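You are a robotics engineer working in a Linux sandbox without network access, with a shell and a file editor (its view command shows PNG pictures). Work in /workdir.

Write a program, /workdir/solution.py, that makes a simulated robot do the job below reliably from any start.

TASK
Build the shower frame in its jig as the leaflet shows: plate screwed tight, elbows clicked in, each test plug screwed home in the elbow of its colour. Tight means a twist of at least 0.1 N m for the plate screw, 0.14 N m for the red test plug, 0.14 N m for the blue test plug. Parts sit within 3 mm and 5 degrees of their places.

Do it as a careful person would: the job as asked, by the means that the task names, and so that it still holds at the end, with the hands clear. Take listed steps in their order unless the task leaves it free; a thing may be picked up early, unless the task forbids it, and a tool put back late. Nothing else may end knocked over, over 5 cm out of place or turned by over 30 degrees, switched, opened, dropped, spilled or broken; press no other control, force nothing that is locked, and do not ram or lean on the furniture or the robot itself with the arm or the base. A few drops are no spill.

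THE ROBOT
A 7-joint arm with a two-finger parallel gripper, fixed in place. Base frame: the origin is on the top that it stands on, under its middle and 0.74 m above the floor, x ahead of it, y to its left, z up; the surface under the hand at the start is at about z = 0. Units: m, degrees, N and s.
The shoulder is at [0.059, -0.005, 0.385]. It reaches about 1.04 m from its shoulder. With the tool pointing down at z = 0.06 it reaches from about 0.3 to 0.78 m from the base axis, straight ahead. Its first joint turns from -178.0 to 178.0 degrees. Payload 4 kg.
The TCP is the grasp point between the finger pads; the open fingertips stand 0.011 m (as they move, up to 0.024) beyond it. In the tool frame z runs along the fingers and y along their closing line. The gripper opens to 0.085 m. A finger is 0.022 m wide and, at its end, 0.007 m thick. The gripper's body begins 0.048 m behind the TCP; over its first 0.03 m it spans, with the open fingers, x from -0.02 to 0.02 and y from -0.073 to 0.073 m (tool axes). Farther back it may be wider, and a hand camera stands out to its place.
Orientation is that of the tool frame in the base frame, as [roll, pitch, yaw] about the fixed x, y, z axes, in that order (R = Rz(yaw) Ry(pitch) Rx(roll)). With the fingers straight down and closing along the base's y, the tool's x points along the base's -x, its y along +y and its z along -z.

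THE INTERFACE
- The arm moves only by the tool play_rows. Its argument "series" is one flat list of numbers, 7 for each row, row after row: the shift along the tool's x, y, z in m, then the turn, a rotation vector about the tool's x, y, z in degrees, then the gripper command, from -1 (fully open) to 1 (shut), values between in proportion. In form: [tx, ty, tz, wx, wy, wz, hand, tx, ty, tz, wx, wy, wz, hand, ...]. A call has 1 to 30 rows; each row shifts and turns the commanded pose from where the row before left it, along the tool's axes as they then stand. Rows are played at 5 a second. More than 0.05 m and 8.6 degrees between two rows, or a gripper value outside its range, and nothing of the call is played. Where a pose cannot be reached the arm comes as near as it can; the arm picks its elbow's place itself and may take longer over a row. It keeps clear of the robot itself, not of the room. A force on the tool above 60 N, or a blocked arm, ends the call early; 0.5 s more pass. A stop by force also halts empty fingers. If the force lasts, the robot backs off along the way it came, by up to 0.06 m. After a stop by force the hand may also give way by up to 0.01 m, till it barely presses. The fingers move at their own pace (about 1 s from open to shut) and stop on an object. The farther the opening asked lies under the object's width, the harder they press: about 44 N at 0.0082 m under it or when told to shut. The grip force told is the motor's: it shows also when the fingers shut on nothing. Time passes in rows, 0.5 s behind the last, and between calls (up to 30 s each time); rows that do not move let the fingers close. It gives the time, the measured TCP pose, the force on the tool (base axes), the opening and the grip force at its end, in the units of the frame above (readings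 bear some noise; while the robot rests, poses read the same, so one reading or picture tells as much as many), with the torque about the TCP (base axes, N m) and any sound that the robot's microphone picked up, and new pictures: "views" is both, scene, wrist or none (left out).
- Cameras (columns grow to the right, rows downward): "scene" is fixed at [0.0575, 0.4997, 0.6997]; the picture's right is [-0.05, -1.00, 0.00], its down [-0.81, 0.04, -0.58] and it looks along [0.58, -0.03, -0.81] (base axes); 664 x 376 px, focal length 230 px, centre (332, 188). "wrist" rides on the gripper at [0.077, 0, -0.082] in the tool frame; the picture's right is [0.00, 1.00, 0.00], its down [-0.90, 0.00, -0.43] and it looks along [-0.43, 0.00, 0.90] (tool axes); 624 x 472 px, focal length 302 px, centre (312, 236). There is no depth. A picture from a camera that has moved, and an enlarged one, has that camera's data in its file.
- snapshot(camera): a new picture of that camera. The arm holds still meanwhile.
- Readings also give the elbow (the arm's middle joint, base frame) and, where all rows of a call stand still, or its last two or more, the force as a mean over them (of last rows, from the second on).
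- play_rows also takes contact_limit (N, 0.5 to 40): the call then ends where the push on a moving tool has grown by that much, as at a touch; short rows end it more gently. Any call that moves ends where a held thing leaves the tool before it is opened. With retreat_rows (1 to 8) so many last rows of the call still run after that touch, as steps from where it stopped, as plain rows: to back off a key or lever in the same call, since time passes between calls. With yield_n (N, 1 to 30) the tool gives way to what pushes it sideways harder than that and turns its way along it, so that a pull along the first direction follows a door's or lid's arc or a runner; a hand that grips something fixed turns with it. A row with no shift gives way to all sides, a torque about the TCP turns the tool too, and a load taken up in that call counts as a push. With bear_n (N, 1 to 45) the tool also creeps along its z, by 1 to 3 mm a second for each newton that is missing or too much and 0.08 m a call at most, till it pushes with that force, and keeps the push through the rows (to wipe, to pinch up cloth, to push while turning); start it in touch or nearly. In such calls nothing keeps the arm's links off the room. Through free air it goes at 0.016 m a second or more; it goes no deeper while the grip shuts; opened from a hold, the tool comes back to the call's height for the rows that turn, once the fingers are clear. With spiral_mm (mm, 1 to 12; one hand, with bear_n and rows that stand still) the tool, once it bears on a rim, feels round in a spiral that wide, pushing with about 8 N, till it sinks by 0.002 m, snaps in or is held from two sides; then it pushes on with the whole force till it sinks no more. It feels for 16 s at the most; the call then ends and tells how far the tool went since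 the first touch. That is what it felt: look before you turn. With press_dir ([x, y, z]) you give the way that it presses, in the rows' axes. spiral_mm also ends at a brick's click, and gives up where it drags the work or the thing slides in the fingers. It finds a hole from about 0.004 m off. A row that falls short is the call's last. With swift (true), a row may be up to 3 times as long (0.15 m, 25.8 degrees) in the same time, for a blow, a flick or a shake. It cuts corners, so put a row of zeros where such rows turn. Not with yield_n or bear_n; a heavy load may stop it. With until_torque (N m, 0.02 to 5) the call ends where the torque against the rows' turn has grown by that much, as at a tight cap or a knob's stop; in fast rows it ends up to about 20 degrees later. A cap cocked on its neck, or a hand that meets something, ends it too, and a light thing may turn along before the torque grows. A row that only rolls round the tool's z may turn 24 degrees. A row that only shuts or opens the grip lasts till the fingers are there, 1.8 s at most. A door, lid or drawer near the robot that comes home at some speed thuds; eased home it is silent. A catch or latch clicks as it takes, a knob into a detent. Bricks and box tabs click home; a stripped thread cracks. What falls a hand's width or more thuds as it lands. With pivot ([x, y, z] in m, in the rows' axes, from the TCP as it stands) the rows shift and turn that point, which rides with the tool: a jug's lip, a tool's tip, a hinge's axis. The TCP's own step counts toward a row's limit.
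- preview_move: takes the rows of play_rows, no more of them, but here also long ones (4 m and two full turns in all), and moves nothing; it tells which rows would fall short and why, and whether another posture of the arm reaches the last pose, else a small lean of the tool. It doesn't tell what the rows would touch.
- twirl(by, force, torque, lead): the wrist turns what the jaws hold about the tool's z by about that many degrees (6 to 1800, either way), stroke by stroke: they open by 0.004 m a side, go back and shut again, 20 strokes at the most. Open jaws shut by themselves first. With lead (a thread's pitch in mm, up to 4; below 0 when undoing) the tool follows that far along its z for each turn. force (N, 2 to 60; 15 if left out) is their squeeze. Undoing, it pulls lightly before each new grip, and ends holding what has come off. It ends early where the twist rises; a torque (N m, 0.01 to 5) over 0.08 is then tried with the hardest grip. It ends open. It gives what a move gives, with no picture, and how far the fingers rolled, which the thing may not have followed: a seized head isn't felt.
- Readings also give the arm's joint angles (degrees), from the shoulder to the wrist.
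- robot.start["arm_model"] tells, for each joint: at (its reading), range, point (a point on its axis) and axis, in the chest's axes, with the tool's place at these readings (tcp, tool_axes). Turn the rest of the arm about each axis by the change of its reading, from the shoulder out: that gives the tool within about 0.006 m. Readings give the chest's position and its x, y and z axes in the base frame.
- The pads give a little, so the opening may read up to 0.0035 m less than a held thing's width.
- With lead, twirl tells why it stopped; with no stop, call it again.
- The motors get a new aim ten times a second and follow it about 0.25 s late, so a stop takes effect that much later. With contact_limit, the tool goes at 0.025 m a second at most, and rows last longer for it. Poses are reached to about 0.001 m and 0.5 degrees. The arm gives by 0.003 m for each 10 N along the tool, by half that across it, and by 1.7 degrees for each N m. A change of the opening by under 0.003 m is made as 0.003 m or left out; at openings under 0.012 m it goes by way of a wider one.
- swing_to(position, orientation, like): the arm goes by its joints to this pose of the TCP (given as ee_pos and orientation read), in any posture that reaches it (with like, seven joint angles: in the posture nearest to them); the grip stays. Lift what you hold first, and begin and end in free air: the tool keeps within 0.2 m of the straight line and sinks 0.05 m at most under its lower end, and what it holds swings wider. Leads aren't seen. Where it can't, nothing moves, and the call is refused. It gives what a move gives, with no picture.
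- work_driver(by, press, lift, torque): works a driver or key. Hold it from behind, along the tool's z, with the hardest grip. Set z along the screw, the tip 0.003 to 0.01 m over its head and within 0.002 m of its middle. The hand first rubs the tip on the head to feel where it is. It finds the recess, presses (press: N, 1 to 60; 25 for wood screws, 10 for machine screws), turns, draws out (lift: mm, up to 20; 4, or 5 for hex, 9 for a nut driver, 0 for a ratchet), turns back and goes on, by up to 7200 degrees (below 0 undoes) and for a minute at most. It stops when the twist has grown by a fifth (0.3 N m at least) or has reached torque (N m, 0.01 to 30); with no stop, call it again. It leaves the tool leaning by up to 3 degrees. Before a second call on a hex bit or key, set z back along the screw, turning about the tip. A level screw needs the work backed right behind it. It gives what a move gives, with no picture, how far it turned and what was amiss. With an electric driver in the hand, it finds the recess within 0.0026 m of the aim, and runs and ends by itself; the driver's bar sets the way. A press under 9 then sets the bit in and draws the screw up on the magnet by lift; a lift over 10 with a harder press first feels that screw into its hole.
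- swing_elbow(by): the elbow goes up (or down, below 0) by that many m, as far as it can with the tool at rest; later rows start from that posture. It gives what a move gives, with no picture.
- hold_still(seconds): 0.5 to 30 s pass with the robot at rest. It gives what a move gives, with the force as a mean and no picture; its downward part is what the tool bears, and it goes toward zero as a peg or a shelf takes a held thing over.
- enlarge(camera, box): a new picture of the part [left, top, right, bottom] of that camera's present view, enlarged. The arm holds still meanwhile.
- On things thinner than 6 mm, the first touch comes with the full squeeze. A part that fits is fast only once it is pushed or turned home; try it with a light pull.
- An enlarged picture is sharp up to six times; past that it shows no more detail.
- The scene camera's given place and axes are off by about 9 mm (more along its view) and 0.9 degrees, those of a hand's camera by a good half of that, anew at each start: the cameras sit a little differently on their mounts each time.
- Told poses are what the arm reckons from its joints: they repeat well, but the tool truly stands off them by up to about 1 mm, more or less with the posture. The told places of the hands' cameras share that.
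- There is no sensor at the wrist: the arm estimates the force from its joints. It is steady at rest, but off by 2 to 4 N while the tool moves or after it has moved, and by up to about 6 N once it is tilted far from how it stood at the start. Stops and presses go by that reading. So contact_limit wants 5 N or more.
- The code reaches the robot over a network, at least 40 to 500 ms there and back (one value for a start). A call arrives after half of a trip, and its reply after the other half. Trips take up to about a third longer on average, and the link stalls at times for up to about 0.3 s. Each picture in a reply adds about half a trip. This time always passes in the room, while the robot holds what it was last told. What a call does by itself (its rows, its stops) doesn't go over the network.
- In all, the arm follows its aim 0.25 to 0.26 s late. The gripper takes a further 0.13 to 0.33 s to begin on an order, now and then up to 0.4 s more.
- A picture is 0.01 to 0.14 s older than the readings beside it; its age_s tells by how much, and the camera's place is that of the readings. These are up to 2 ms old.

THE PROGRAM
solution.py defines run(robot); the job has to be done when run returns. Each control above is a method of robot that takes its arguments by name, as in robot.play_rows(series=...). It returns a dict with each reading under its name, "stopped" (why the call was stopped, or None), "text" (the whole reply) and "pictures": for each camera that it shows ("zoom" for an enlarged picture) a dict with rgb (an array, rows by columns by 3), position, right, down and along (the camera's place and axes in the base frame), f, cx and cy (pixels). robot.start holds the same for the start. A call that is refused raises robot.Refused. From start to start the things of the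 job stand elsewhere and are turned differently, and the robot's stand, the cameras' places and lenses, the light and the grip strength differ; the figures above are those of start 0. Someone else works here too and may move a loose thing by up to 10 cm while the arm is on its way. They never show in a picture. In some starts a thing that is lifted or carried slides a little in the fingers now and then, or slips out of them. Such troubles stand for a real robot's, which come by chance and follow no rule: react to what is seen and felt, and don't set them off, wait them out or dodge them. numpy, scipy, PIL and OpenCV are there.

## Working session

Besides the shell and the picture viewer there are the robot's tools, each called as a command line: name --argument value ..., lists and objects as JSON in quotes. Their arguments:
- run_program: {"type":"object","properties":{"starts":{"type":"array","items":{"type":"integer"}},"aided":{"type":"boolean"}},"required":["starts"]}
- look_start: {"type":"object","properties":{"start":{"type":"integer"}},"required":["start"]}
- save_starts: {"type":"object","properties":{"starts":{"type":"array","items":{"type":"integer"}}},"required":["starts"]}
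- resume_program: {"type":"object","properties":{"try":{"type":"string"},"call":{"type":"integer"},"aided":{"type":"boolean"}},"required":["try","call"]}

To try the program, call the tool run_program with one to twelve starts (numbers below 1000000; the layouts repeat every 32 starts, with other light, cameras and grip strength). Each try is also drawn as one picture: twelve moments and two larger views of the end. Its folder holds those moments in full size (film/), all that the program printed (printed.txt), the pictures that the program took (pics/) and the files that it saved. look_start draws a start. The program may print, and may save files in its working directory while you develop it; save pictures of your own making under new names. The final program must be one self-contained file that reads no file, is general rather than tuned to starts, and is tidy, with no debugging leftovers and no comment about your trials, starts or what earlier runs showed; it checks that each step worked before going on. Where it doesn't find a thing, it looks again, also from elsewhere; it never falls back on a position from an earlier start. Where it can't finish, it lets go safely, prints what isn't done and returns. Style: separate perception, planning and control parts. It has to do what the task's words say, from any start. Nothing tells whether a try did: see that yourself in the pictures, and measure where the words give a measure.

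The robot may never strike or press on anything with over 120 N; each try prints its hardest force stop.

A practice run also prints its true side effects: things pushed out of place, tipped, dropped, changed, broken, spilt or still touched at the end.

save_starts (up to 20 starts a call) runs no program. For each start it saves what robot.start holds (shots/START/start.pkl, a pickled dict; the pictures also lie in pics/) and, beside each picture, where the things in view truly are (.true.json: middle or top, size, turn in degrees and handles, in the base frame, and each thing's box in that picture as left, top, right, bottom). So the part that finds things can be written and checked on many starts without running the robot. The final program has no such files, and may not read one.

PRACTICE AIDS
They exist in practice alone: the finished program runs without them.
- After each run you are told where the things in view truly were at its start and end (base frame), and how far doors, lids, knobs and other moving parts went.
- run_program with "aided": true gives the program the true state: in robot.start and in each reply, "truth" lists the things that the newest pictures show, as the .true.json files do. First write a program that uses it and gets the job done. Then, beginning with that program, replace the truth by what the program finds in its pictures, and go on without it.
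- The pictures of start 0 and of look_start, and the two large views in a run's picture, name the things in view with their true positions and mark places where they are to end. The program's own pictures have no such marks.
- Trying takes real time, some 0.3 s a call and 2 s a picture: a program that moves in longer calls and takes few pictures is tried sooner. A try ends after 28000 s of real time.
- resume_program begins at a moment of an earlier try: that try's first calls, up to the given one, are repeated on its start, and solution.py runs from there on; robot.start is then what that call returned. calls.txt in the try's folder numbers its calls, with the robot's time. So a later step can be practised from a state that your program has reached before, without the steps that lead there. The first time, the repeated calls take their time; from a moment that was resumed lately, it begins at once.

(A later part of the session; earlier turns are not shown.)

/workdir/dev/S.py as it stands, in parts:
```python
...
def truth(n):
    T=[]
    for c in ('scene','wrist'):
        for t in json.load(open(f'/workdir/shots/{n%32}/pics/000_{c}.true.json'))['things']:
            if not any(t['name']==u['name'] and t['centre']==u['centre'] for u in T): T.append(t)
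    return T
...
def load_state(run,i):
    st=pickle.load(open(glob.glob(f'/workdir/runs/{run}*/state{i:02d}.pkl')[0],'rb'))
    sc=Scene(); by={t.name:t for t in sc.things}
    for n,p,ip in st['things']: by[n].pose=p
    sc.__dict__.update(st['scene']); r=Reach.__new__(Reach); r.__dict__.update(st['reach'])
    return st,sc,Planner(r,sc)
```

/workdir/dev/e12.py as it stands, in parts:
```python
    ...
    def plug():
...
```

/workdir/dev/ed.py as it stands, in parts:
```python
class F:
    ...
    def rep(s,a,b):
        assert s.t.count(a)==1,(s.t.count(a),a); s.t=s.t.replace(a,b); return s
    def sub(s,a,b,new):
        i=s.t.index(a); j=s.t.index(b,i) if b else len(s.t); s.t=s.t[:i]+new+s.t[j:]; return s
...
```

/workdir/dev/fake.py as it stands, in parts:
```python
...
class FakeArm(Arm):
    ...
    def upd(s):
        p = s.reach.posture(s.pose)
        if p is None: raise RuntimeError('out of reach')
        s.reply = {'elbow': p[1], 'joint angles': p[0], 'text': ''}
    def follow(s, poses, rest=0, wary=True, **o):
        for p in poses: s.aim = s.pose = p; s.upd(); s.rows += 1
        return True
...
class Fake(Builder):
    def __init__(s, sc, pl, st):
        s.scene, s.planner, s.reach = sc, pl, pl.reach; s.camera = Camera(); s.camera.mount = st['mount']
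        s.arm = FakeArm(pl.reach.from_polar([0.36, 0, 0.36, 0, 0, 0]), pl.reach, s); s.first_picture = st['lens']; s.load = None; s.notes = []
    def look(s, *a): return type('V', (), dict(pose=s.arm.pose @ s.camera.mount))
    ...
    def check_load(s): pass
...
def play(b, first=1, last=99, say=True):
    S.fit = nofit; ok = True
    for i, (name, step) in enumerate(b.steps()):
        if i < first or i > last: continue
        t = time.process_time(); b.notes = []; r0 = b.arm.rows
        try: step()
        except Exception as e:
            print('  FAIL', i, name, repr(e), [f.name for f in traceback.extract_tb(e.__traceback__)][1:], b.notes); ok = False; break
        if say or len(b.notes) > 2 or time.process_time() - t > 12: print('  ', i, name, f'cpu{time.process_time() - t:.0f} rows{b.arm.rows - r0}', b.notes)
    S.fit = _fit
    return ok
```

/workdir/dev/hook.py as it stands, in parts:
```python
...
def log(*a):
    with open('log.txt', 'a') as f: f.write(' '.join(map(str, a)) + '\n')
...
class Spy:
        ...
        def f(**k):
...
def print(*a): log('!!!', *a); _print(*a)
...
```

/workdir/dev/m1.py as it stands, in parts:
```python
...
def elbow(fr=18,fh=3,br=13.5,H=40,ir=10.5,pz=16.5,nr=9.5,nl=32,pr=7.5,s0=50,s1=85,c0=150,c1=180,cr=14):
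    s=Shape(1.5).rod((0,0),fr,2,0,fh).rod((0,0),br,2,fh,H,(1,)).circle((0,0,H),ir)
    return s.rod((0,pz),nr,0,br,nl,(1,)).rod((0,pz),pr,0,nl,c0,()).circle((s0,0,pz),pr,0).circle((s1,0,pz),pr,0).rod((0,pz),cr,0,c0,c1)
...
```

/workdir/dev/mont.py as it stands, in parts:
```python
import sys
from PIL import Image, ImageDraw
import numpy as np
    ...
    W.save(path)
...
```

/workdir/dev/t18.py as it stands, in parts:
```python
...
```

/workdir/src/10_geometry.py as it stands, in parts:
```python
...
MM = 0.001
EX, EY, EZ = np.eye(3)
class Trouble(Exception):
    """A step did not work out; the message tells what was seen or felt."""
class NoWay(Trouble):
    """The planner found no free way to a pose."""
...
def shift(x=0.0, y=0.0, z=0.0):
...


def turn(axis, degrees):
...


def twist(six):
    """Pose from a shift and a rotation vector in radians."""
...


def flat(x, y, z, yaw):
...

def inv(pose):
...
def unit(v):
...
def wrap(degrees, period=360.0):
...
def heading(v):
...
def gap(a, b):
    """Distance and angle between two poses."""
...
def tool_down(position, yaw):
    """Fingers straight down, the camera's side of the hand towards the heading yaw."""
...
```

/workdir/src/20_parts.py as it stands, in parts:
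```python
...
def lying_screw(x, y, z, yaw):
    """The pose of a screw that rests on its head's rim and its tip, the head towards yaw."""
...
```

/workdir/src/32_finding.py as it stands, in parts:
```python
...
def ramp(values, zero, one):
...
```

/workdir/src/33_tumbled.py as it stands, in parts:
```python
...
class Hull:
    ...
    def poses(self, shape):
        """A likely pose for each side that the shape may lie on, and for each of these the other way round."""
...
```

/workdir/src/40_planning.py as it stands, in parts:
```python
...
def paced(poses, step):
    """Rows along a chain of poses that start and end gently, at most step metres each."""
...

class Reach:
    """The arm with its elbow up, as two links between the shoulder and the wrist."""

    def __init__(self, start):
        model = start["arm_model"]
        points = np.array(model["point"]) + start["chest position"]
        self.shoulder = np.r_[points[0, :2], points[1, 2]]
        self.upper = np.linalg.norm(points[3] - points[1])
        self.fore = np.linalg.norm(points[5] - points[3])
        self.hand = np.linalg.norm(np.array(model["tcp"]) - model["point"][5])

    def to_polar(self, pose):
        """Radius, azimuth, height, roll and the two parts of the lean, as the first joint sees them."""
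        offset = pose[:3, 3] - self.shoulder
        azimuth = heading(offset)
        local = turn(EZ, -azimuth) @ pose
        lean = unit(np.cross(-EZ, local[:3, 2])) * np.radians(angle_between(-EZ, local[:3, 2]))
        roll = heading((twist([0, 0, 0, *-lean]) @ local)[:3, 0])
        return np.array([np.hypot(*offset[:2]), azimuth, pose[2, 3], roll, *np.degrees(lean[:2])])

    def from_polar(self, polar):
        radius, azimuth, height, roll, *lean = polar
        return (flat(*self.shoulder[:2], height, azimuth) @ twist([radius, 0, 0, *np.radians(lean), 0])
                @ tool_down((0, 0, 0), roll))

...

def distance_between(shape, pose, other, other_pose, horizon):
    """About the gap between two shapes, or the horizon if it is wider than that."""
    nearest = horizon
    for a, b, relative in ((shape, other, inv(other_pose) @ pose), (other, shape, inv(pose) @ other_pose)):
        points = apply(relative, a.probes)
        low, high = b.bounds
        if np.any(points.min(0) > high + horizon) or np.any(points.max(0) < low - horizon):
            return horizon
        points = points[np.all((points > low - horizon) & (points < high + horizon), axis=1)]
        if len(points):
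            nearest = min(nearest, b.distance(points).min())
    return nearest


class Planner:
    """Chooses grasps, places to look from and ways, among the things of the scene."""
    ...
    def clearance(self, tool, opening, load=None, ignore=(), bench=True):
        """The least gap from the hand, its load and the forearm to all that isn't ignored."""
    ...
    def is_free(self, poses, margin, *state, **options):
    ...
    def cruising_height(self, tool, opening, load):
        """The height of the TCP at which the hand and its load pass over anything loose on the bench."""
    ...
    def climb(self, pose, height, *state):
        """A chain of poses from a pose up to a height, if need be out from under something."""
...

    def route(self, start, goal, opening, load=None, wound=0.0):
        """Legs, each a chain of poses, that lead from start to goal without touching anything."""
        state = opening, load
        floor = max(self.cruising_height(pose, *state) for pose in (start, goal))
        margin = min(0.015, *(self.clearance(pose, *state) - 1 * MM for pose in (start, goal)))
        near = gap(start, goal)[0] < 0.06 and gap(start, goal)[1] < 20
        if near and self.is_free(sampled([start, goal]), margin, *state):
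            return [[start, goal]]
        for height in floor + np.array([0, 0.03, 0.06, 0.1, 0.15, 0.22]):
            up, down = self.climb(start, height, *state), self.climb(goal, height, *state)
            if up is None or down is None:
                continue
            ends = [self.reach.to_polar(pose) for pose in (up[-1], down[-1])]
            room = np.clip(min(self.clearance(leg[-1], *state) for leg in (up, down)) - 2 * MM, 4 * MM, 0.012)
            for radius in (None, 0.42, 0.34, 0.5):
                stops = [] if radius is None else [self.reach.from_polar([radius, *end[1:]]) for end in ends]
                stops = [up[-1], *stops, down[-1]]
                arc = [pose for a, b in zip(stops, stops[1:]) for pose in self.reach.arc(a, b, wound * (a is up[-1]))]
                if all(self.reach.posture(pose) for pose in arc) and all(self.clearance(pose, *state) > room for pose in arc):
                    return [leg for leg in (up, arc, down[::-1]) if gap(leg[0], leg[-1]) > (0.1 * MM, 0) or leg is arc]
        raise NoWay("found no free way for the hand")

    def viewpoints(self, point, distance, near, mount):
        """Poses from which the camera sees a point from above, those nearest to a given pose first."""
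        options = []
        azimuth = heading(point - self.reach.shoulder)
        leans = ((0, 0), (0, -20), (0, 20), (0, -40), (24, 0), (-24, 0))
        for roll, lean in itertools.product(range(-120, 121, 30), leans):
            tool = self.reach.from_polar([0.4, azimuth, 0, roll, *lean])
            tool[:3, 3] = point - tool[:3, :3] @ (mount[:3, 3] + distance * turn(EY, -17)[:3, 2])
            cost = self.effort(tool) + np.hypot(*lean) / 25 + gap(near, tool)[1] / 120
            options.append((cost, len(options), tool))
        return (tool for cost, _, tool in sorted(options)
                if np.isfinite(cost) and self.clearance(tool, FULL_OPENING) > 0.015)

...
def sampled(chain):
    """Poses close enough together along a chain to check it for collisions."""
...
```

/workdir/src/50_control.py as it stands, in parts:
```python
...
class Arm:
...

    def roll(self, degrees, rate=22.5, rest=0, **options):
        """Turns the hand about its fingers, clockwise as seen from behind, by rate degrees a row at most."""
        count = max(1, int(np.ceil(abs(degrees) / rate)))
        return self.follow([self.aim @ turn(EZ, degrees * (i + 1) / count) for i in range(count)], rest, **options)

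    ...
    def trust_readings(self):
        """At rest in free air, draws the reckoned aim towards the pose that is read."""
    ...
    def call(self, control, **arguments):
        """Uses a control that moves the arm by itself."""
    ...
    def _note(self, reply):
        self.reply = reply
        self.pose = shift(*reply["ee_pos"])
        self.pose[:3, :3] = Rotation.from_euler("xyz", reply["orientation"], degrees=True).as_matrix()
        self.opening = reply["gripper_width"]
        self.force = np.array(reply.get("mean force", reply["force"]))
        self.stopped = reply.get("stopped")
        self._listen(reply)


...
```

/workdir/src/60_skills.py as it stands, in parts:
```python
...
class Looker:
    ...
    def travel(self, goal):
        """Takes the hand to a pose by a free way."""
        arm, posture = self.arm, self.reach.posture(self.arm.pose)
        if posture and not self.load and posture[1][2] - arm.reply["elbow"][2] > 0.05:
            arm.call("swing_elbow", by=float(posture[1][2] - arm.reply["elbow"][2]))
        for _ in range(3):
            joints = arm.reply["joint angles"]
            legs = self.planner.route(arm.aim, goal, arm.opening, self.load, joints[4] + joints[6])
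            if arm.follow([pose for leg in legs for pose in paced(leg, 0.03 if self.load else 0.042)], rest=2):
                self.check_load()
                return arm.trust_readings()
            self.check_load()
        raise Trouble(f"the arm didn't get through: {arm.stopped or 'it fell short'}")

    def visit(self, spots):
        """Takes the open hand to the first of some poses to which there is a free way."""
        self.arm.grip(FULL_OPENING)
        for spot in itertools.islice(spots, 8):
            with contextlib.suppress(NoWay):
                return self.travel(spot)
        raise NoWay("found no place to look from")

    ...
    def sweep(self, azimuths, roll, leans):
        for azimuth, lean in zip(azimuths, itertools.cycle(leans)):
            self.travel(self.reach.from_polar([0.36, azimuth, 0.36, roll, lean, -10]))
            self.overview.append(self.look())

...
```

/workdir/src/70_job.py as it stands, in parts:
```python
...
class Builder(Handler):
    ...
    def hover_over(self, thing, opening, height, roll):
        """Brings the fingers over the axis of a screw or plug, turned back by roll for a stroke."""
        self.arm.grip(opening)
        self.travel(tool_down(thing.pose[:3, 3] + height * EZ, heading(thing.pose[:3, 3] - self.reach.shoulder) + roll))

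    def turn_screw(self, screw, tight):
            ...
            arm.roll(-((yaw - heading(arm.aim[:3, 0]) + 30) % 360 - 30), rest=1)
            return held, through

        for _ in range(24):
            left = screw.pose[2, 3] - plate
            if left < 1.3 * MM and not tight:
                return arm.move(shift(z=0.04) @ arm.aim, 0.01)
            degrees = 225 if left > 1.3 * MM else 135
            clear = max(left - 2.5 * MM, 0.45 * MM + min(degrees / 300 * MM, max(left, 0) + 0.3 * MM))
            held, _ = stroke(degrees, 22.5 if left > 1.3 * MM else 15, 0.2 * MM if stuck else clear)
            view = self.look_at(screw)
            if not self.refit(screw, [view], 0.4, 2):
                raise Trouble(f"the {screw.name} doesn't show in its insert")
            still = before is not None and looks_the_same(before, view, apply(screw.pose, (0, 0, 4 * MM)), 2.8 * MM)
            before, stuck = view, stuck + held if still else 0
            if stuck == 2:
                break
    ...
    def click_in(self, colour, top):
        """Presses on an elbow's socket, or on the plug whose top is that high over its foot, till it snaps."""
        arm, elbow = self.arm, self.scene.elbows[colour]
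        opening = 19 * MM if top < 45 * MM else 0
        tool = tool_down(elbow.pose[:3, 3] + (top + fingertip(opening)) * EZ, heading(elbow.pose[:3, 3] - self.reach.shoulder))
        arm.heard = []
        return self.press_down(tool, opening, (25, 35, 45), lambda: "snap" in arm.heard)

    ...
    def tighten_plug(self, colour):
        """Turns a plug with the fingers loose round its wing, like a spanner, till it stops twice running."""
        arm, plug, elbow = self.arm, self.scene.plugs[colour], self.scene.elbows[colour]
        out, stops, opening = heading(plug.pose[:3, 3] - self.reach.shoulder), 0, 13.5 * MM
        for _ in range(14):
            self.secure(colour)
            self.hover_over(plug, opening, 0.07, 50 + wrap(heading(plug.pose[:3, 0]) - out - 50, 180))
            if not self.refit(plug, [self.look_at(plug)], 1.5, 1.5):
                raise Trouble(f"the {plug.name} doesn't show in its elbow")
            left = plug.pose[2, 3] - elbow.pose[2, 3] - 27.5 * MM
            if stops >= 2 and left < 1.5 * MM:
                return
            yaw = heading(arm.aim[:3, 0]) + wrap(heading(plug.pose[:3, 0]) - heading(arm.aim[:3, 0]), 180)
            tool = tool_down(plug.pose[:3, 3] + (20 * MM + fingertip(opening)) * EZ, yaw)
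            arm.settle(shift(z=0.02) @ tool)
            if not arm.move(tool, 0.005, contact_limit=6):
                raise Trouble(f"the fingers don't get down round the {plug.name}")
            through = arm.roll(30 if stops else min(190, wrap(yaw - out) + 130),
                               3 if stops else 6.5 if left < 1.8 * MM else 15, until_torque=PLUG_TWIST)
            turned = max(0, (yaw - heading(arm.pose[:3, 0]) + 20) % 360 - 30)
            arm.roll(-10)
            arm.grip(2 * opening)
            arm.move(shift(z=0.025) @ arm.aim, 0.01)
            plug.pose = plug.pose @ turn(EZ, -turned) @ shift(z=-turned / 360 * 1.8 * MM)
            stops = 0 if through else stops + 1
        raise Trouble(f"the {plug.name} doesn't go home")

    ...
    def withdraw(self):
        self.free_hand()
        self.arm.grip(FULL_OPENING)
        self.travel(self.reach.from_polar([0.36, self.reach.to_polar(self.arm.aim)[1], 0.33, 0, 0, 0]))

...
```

```bash
cd /workdir/dev && cp -r ../src /tmp/src_036 && python - <<'E'
from ed import F
with F('src/40_planning.py') as f:
    f.rep('''class Reach:
    """The arm with its elbow up, as two links between the shoulder and the wrist."""
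''','''class Reach:
    """The arm as two links between the shoulder and the wrist, and the hand beyond that."""
''')
    f.sub('    def to_polar(','    def from_polar(','''    def azimuth(self, point):
        return heading(point - self.shoulder)

''')
    f.sub('    def from_polar(','def distance_between(','''    def polar(self, radius, azimuth, height, roll=0.0, lean=(0.0, 0.0)):
        """A pose as the first joint sees it. The hand points down, but for a lean round the radius and across it."""
        return (flat(*self.shoulder[:2], height, azimuth) @ twist([radius, 0, 0, *np.radians(lean), 0])
                @ tool_down((0, 0, 0), roll))

    def at_radius(self, pose, radius):
        outward = (pose[:3, 3] - self.shoulder) * (1, 1, 0)
        return shift(*(radius * unit(outward) - outward)) @ pose

    def pose_of(self, joints):
        """About the pose of the tool at some joint angles."""
        pose = shift(*self.shoulder) @ turn(EZ, joints[0])
        for length, bend, spin in zip((self.upper, self.fore, self.hand), joints[1::2], joints[2::2]):
            pose = pose @ turn(EY, bend) @ shift(z=length) @ turn(EZ, -spin)
        return pose @ turn(EZ, 180)

    def posture(self, pose, like=None):
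        """About the joint angles for a pose with the elbow up, and the places of elbow and wrist; None out of reach.

        The wrist has two ways to stand: it takes the one nearer to like, or else the one farther from its ends.
        """
        wrist = pose[:3, 3] - self.hand * pose[:3, 2]
        offset = wrist - self.shoulder
        span = np.linalg.norm(offset)
        cosine = (span ** 2 - self.upper ** 2 - self.fore ** 2) / (2 * self.upper * self.fore)
        if not np.cos(np.radians(142)) < cosine < np.cos(np.radians(16)):
            return None
        fold = np.arccos(cosine)
        lean = np.arccos(offset[2] / span) - np.arctan2(self.fore * np.sin(fold), self.upper + self.fore * cosine)
        upper = turn(EZ, heading(offset)) @ turn(EY, np.degrees(lean))
        hand = inv(upper @ turn(EY, np.degrees(fold))) @ pose @ turn(EZ, 180)
        side, bend = heading(hand[:3, 2]), np.degrees(np.arccos(np.clip(hand[2, 2], -1, 1)))
        roll = heading((turn(EY, -bend) @ turn(EZ, -side) @ hand)[:3, 0])
        ways = wrap(np.array([(-side, bend, -roll), (180 - side, -bend, 180 - roll)]))
        way = ways[np.abs(ways - (0 if like is None else like[4:])).max(1).argmin()]
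        joints = np.r_[heading(offset), np.degrees(lean), 0, np.degrees(fold), way]
        return joints, self.shoulder + self.upper * upper[:3, 2], wrist

    def carry_on(self, joints, poses):
        """The joint angles to which some come as the tool goes along a chain of poses."""
        for pose in sampled(poses)[1:]:
            joints = self.posture(pose, joints)[0]
        return joints

    def sweep(self, a, b):
        """The poses that the tool passes as the joints go evenly from one set of angles to another."""
        return [self.pose_of(joints) for joints in np.linspace(a, b, 2 + int(np.abs(b - a) @ (4, 4, 2, 3, 2, 2, 1) / 12))]

    def hops(self, a, b):
        """Joint angles at which to pause between two sets, so that the tool neither sags nor swings wide."""
        points = np.array([pose[:3, 3] for pose in self.sweep(a, b)])
        if (np.linalg.norm(points - np.linspace(points[0], points[-1], len(points)), axis=1).max() < 0.12
                and points[:, 2].min() > points[[0, -1], 2].min() - 0.03):
            return [b]
        return self.hops(a, (a + b) / 2) + self.hops((a + b) / 2, b)

    def strain(self, pose):
        """How awkward a pose is: about 0 if easy, 1 if near a limit, infinite if out of reach."""
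        posture = self.posture(pose)
        if posture is None:
            return np.inf
        azimuth, _, _, fold, side, bend, roll = posture[0]
        winding = max(abs(wrap(side + roll)), abs(side), abs(roll))
        if winding > 160 or abs(bend) > 108 or abs(azimuth) > 125:
            return np.inf
        return float(ramp(winding, 90, 160) ** 2 * 3 + ramp(fold, 135, 142) + ramp(fold, 40, 16)
                     + ramp(abs(bend), 85, 108) + ramp(abs(np.sin(np.radians(side)) * bend), 25, 80))


''')
    f.sub('    def route(','    def viewpoints(','''    def route(self, start, joints, goal, *state):
        """A free way for the hand: a chain of poses up, joint angles to swing through, and a chain of poses down."""
        reach = self.reach
        floor = max(self.cruising_height(pose, *state) for pose in (start, goal))
        margin = min(0.015, *(self.clearance(pose, *state) - 1 * MM for pose in (start, goal)))
        if gap(start, goal) < (0.06, 0) and gap(start, goal)[1] < 20 and self.is_free(sampled([start, goal]), margin, *state):
            return [start], [], [start, goal]
        for height in floor + np.array([0, 0.02, 0.04, 0.07, 0.1, 0.15, 0.22]):
            up, down = self.climb(start, height, *state), self.climb(goal, height, *state)
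            if up is None or down is None or reach.posture(goal) is None:
                continue
            ends = reach.carry_on(joints, up), reach.carry_on(reach.posture(goal)[0], down)
            room = np.clip(min(self.clearance(leg[-1], *state) for leg in (up, down)) - 5 * MM, 4 * MM, 0.015)
            for radius in (None, 0.42, 0.34, 0.5):
                stops = [reach.posture(reach.at_radius(leg[-1], radius), end) for leg, end in zip((up, down), ends) if radius]
                if all(stops):
                    stops = [ends[0], *(stop[0] for stop in stops), ends[1]]
                    arc = [pose for a, b in zip(stops, stops[1:]) for pose in reach.sweep(a, b)[1:]]
                    if (all(pose[2, 3] > self.cruising_height(pose, *state) - 0.015 for pose in arc)
                            and all(self.clearance(pose, *state) > room for pose in arc)):
                        return up, [hop for a, b in zip(stops, stops[1:]) for hop in reach.hops(a, b)], down[::-1]
        raise NoWay("found no free way for the hand")

''')
    f.rep('gap(start, goal) < (0.06, 0) and gap(start, goal)[1] < 20 and','np.all(np.less(gap(start, goal), (0.06, 20))) and')
    f.rep('azimuth = heading(point - self.reach.shoulder)','azimuth = self.reach.azimuth(point)')
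    f.rep('self.reach.from_polar([0.4, azimuth, 0, roll, *lean])','self.reach.polar(0.4, azimuth, 0, roll, lean)')
with F('src/50_control.py') as f:
    f.rep('''    def roll(self''','''    def swing(self, goal, joints):
        """Goes to a pose by the joints, into the posture nearest to the given one. Tells whether it got there."""
        angles = Rotation.from_matrix(goal[:3, :3]).as_euler("xyz", degrees=True)
        self.call("swing_to", position=goal[:3, 3].tolist(), orientation=angles.tolist(), like=joints.tolist())
        if self.stopped or gap(goal, self.pose)[0] > 8 * MM:
            return False
        self.aim = goal
        return True

    def roll(self''')
    f.rep('''        self.opening = reply["gripper_width"]
''','''        self.opening, self.joints = reply["gripper_width"], np.array(reply["joint angles"], float)
''')
with F('src/60_skills.py') as f:
    f.sub('        arm, posture = self.arm, self.reach.posture(self.arm.pose)','    def visit(','''        arm, step = self.arm, 0.03 if self.load else 0.042
        for _ in range(6):
            up, hops, down = self.planner.route(arm.aim, arm.joints, goal, arm.opening, self.load)
            if gap(up[0], up[-1])[0] > 5 * MM:
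                arm.follow(paced(up, step))
                self.check_load()
                continue
            there = all(arm.swing(self.reach.pose_of(joints), joints) for joints in hops)
            if there and gap(down[0], goal) > (0.01 * MM, 0.01):
                there = arm.follow(paced(down, step), rest=2)
            self.check_load()
            if there:
                return arm.trust_readings()
        raise Trouble(f"the arm didn't get through: {arm.stopped or 'it fell short'}")

''')
    f.rep('gap(down[0], goal) > (0.01 * MM, 0.01)','np.any(np.greater(gap(down[0], goal), (0.01 * MM, 0.01)))')
    f.rep('self.reach.from_polar([0.36, azimuth, 0.36, roll, lean, -10])','self.reach.polar(0.36, azimuth, 0.36, roll, (lean, -10))')
with F('src/70_job.py') as f:
    f.rep('heading(thing.pose[:3, 3] - self.reach.shoulder)','self.reach.azimuth(thing.pose[:3, 3])')
    f.rep('heading(elbow.pose[:3, 3] - self.reach.shoulder)','self.reach.azimuth(elbow.pose[:3, 3])')
    f.rep('heading(plug.pose[:3, 3] - self.reach.shoulder)','self.reach.azimuth(plug.pose[:3, 3])')
    f.rep('self.reach.from_polar([0.36, self.reach.to_polar(self.arm.aim)[1], 0.33, 0, 0, 0])','self.reach.polar(0.36, self.reach.azimuth(self.arm.aim[:3, 3]), 0.33)')
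    f.rep('0.45 * MM + min(degrees / 300 * MM, max(left, 0) + 0.3 * MM))','0.25 * MM + min(degrees / 330 * MM, max(left, 0)))')
with F('dev/fake.py') as f:
    f.rep('''        p = s.reach.posture(s.pose)
''','''        p = s.reach.posture(s.pose, getattr(s, 'joints', None))
''')
    f.rep("s.reply = {'elbow': p[1], 'joint angles': p[0], 'text': ''}","""jump = np.abs(p[0] - getattr(s, 'joints', p[0])).max(); s.joints = p[0]
        if jump > 60 or np.abs(p[0][4:]).max() > 170: s.b.notes.append(f'JUMP{jump:.0f} {p[0].round()}')
    def swing(s, goal, joints):
        s.aim = s.pose = goal; s.rows += np.abs(joints - s.joints).max() / 5; s.joints = joints; s.swings = getattr(s, 'swings', 0) + 1; return True""")
    f.rep('pl.reach.from_polar([0.36, 0, 0.36, 0, 0, 0])','pl.reach.polar(0.36, 0, 0.36)')
    f.rep('rows{b.arm.rows - r0}','rows{b.arm.rows - r0:.0f} sw{b.arm.swings}')
    f.rep("if say or len(b.notes) > 2 or time.process_time() - t > 12:","if say or 'JUMP' in str(b.notes) or len(b.notes) > 4 or time.process_time() - t > 20:")
E
python - <<'E'
from S import *
import re
st,sc,pl=load_state('036_start119',1); r=pl.reach
E=[]
for m in re.findall(r't[\d.]+ (\[.*?\]) (\[.*?\]) F.*? q(\[.*?\])',open('../runs/036_start119/log.txt').read()):
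    p,o,q=map(lambda s:np.array(eval(s),float),m); T=shift(*p/1e3); T[:3,:3]=Rotation.from_euler('xyz',o,degrees=True).as_matrix()
    E.append(gap(T,r.pose_of(q))+gap(T,r.pose_of(r.posture(T)[0])) if r.posture(T) else (0,0,0,0))
print(np.percentile(E,[50,95,100],axis=0)*(1e3,1,1e3,1))
E
L=$(for n in $(seq 0 31); do ls -d ../runs/03[346]*/state01.pkl | awk -F'start|/state' -v n=$n '$2%32==n{print}' | tail -1 | cut -d/ -f3; done); echo $L > /tmp/L; (python t18.py $(echo "$L" | awk 'NR%2') > /tmp/o1 2>&1 &  python t18.py $(echo "$L" | awk 'NR%2==0') >/tmp/o2 2>&1; wait); cat /tmp/o1 /tmp/o2 | cut -c1-250 | tr '\n' '|' | sed 's/|03[0-9]_start/ /g' | tr '|' '\n'
```

```text
[[ 7.91  0.75  0.    0.  ]
 [21.9   1.24  0.    0.  ]
 [25.99  1.51  0.    0.  ]]
033_start100
   1 right stud in the jig cpu2 rows138 sw9 ['lift c0.5 e1.6']
   2 left stud in the jig cpu1 rows98 sw15 ['lift c0.0 e0.0']
   3 drilled noggin on the studs cpu2 rows128 sw22 ['lift c0.0 e0.0']
   4 clip noggin on the studs cpu2 rows115 sw31 ['lift c0.5 e0.0']
   5 mixer plate on the drilled noggin cpu2 rows95 sw39 ['lift c1.0 e0.0']
   6 first plate screw in its insert cpu17 rows243 sw54 ['lift c1.5 e0.0', 'down t79', 'lift c0.0 e0.1', 'lift c0.0 e0.0']
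   7 second plate screw in its insert cpu17 rows265 sw72 ['lift c1.5 e0.0', 'down t79', 'lift c0.0 e0.5', 'lift c0.0 e0.0']
   8 first plate screw run down cpu0 rows27 sw73 []
   9 second plate screw run down cpu0 rows4 sw73 []
   10 mixer plate square cpu0 rows4 sw74 []
   11 first plate screw tight cpu0 rows4 sw75 []
   12 second plate screw tight cpu0 rows4 sw75 []
   13 red elbow clicked in cpu3 rows133 sw83 ['lift c0.5 e0.0']
   14 blue elbow clicked in cpu1 rows123 sw91 ['lift c0.5 e0.0']
   15 red test plug in its elbow cpu1 rows74 sw94 ['lift c0.0 e0.0']
   16 red test plug tight cpu0 rows39 sw95 []
   17 blue test plug in its elbow cpu1 rows74 sw98 ['lift c0.0 e0.0']
   18 blue test plug tight cpu0 rows43 sw100 []
   19 inspection of the frame cpu0 rows30 sw103 [] 102 104 106 109 112
   7 second plate screw in its insert cpu22 rows273 sw73 ['lift c2.3 e0.0', 'down t79', 'lift c0.0 e0.1', 'lift c0.0 e0.0'] 114
  FAIL 6 first plate screw in its insert NoWay('found no free way for the hand') ['insert_screw', 'stand_screw', 'line_up', 'travel', 'route'] ['lift c0.0 e0.0', 'down t79', 'lift c0.0 e1.3'] 116 118 120 122 124 126 101 103 105 107 111 113 115 117 119 121 123
  FAIL 1 right stud in the jig Trouble('found no way to take the first stud') ['<lambda>', 'fit_stud', 'install', 'fetch', 'way_to_clear'] [] 125
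   6 first plate screw in its insert cpu25 rows286 sw50 ['lift c2.9 e0.0', 'down t79', 'lift c0.0 e0.5', 'lift c0.0 e0.0']
  FAIL 7 second plate screw in its insert NoWay('found no free way for the hand') ['insert_screw', 'stand_screw', 'line_up', 'travel', 'route'] ['lift c0.0 e2.5'] 127
  FAIL 6 first plate screw in its insert NoWay('found no free way for the hand') ['insert_screw', 'stand_screw', 'line_up', 'travel', 'route'] ['lift c0.4 e1.8']
```

```bash
cd /workdir/dev && cat > t23.py <<'E'
from t18 import *
import S
def dbg(pl,start,joints,goal,*state):
    r=pl.reach; floor=max(pl.cruising_height(p,*state) for p in (start,goal))
    print('start',start[:3,3]*1e3,joints.round(),'goal',goal[:3,3]*1e3,r.posture(goal)[0].round(),'floor',floor,[pl.clearance(p,*state) for p in (start,goal)])
    for h in floor+np.array([0,.02,.04,.07,.1,.15]):
        up,down=pl.climb(start,h,*state),pl.climb(goal,h,*state)
        if up is None or down is None: print(h,up is None,down is None); continue
        a,b=r.carry_on(joints,up),r.carry_on(r.posture(goal)[0],down); arc=r.sweep(a,b)
        print(round(h,3),a.round(),b.round(),'low',round(min(p[2,3]-pl.cruising_height(p,*state) for p in arc),3),'clear',round(min(pl.clearance(p,*state) for p in arc),3),[round(pl.clearance(l[-1],*state),3) for l in (up,down)])
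old=Planner.route
def route(s,*a):
    try: return old(s,*a)
    except NoWay:
        if any(f.name=='line_up' for f in traceback.extract_stack()): dbg(s,*a)
        raise
Planner.route=route
for run in ('034_start114','036_start127'):
    st,sc,pl=load_state(run,6); T=truth(int(run.split('start')[1])); scr=[t for t in T if t['name']=='plate screw']
    for s,t in zip(sc.screws,scr): s.pose=lying_screw(*t['centre'][:2],sc.level,t['yaw'])
    play(Fake(sc,pl,st),6,6)
st,sc,pl=load_state('036_start123',1); print([(s.name,s.pose[:2,3],heading(s.pose[:3,0])) for s in sc.studs], st['studs'])
E
python t23.py
```

```text
start [ 302.55 -224.3    32.99] [  -8.   68.    0.  107. -131.  -53.    5.] goal [486.98  79.35  52.83] [23. 62.  0. 85. 20. 59. 23.] floor 0.11702729026306871 [np.float64(0.009124375292140125), np.float64(0.005799999999999993)]
0.117 [  -8.   56.    0.  112. -135.  -59.   12.] [23. 55.  0. 86. 19. 65. 25.] low -0.061 clear -0.067 [0.02, 0.02]
0.137 [  -8.   53.    0.  112. -136.  -60.   14.] [23. 52.  0. 85. 19. 67. 26.] low -0.04 clear -0.067 [0.02, 0.02]
0.157 [  -8.   50.    0.  112. -137.  -62.   16.] [23. 50.  0. 85. 18. 69. 27.] low -0.018 clear -0.061 [0.02, 0.02]
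0.187 [  -8.   46.    0.  113. -138.  -65.   19.] [23. 48.  0. 84. 18. 73. 28.] low 0.013 clear -0.05 [0.02, 0.02]
0.217 [  -8.   42.    0.  112. -139.  -68.   22.] [23. 45.  0. 83. 18. 76. 29.] low 0.044 clear -0.038 [0.02, 0.02]
0.267 [  -8.   35.    0.  111. -141.  -74.   27.] [23. 41.  0. 80. 17. 83. 31.] low 0.096 clear -0.044 [0.02, 0.02]
  FAIL 6 first plate screw in its insert NoWay('found no free way for the hand') ['insert_screw', 'stand_screw', 'line_up', 'travel', 'route', 'route'] ['lift c0.0 e0.0', 'down t79', 'lift c0.0 e1.3']
start [469.92 -26.95  32.93] [  21.   69.    0.   89. -141.  -62.   20.] goal [484.77  76.65  50.95] [27. 62.  0. 89. 29. 57. 26.] floor 0.1151462427380636 [np.float64(0.009124375292140129), np.float64(0.0058)]
0.115 [  21.   59.    0.   92. -143.  -67.   24.] [27. 54.  0. 90. 27. 62. 29.] low -0.063 clear -0.067 [0.02, 0.02]
0.135 [  21.   56.    0.   92. -143.  -69.   26.] [27. 52.  0. 90. 27. 64. 30.] low -0.043 clear -0.061 [0.02, 0.02]
0.155 [  21.   54.    0.   93. -144.  -71.   27.] [27. 50.  0. 90. 26. 66. 32.] low -0.023 clear -0.053 [0.02, 0.02]
0.185 [  21.   51.    0.   93. -144.  -73.   29.] [27. 47.  0. 89. 26. 69. 33.] low 0.008 clear -0.042 [0.02, 0.02]
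0.215 [  21.   47.    0.   92. -145.  -76.   31.] [27. 44.  0. 88. 25. 73. 35.] low 0.038 clear -0.055 [0.02, 0.02]
0.265 [  21.   42.    0.   91. -146.  -82.   35.] [27. 40.  0. 86. 24. 79. 38.] low 0.088 clear -0.077 [0.02, 0.02]
  FAIL 6 first plate screw in its insert NoWay('found no free way for the hand') ['insert_screw', 'stand_screw', 'line_up', 'travel', 'route', 'route'] ['lift c0.4 e1.8']
[('first stud', array([0.2 , 0.71]), 66.32219742174438), ('second stud', array([ 0.29, -0.  ]), -2.2643715742007435)] ['second stud', 'first stud']
```

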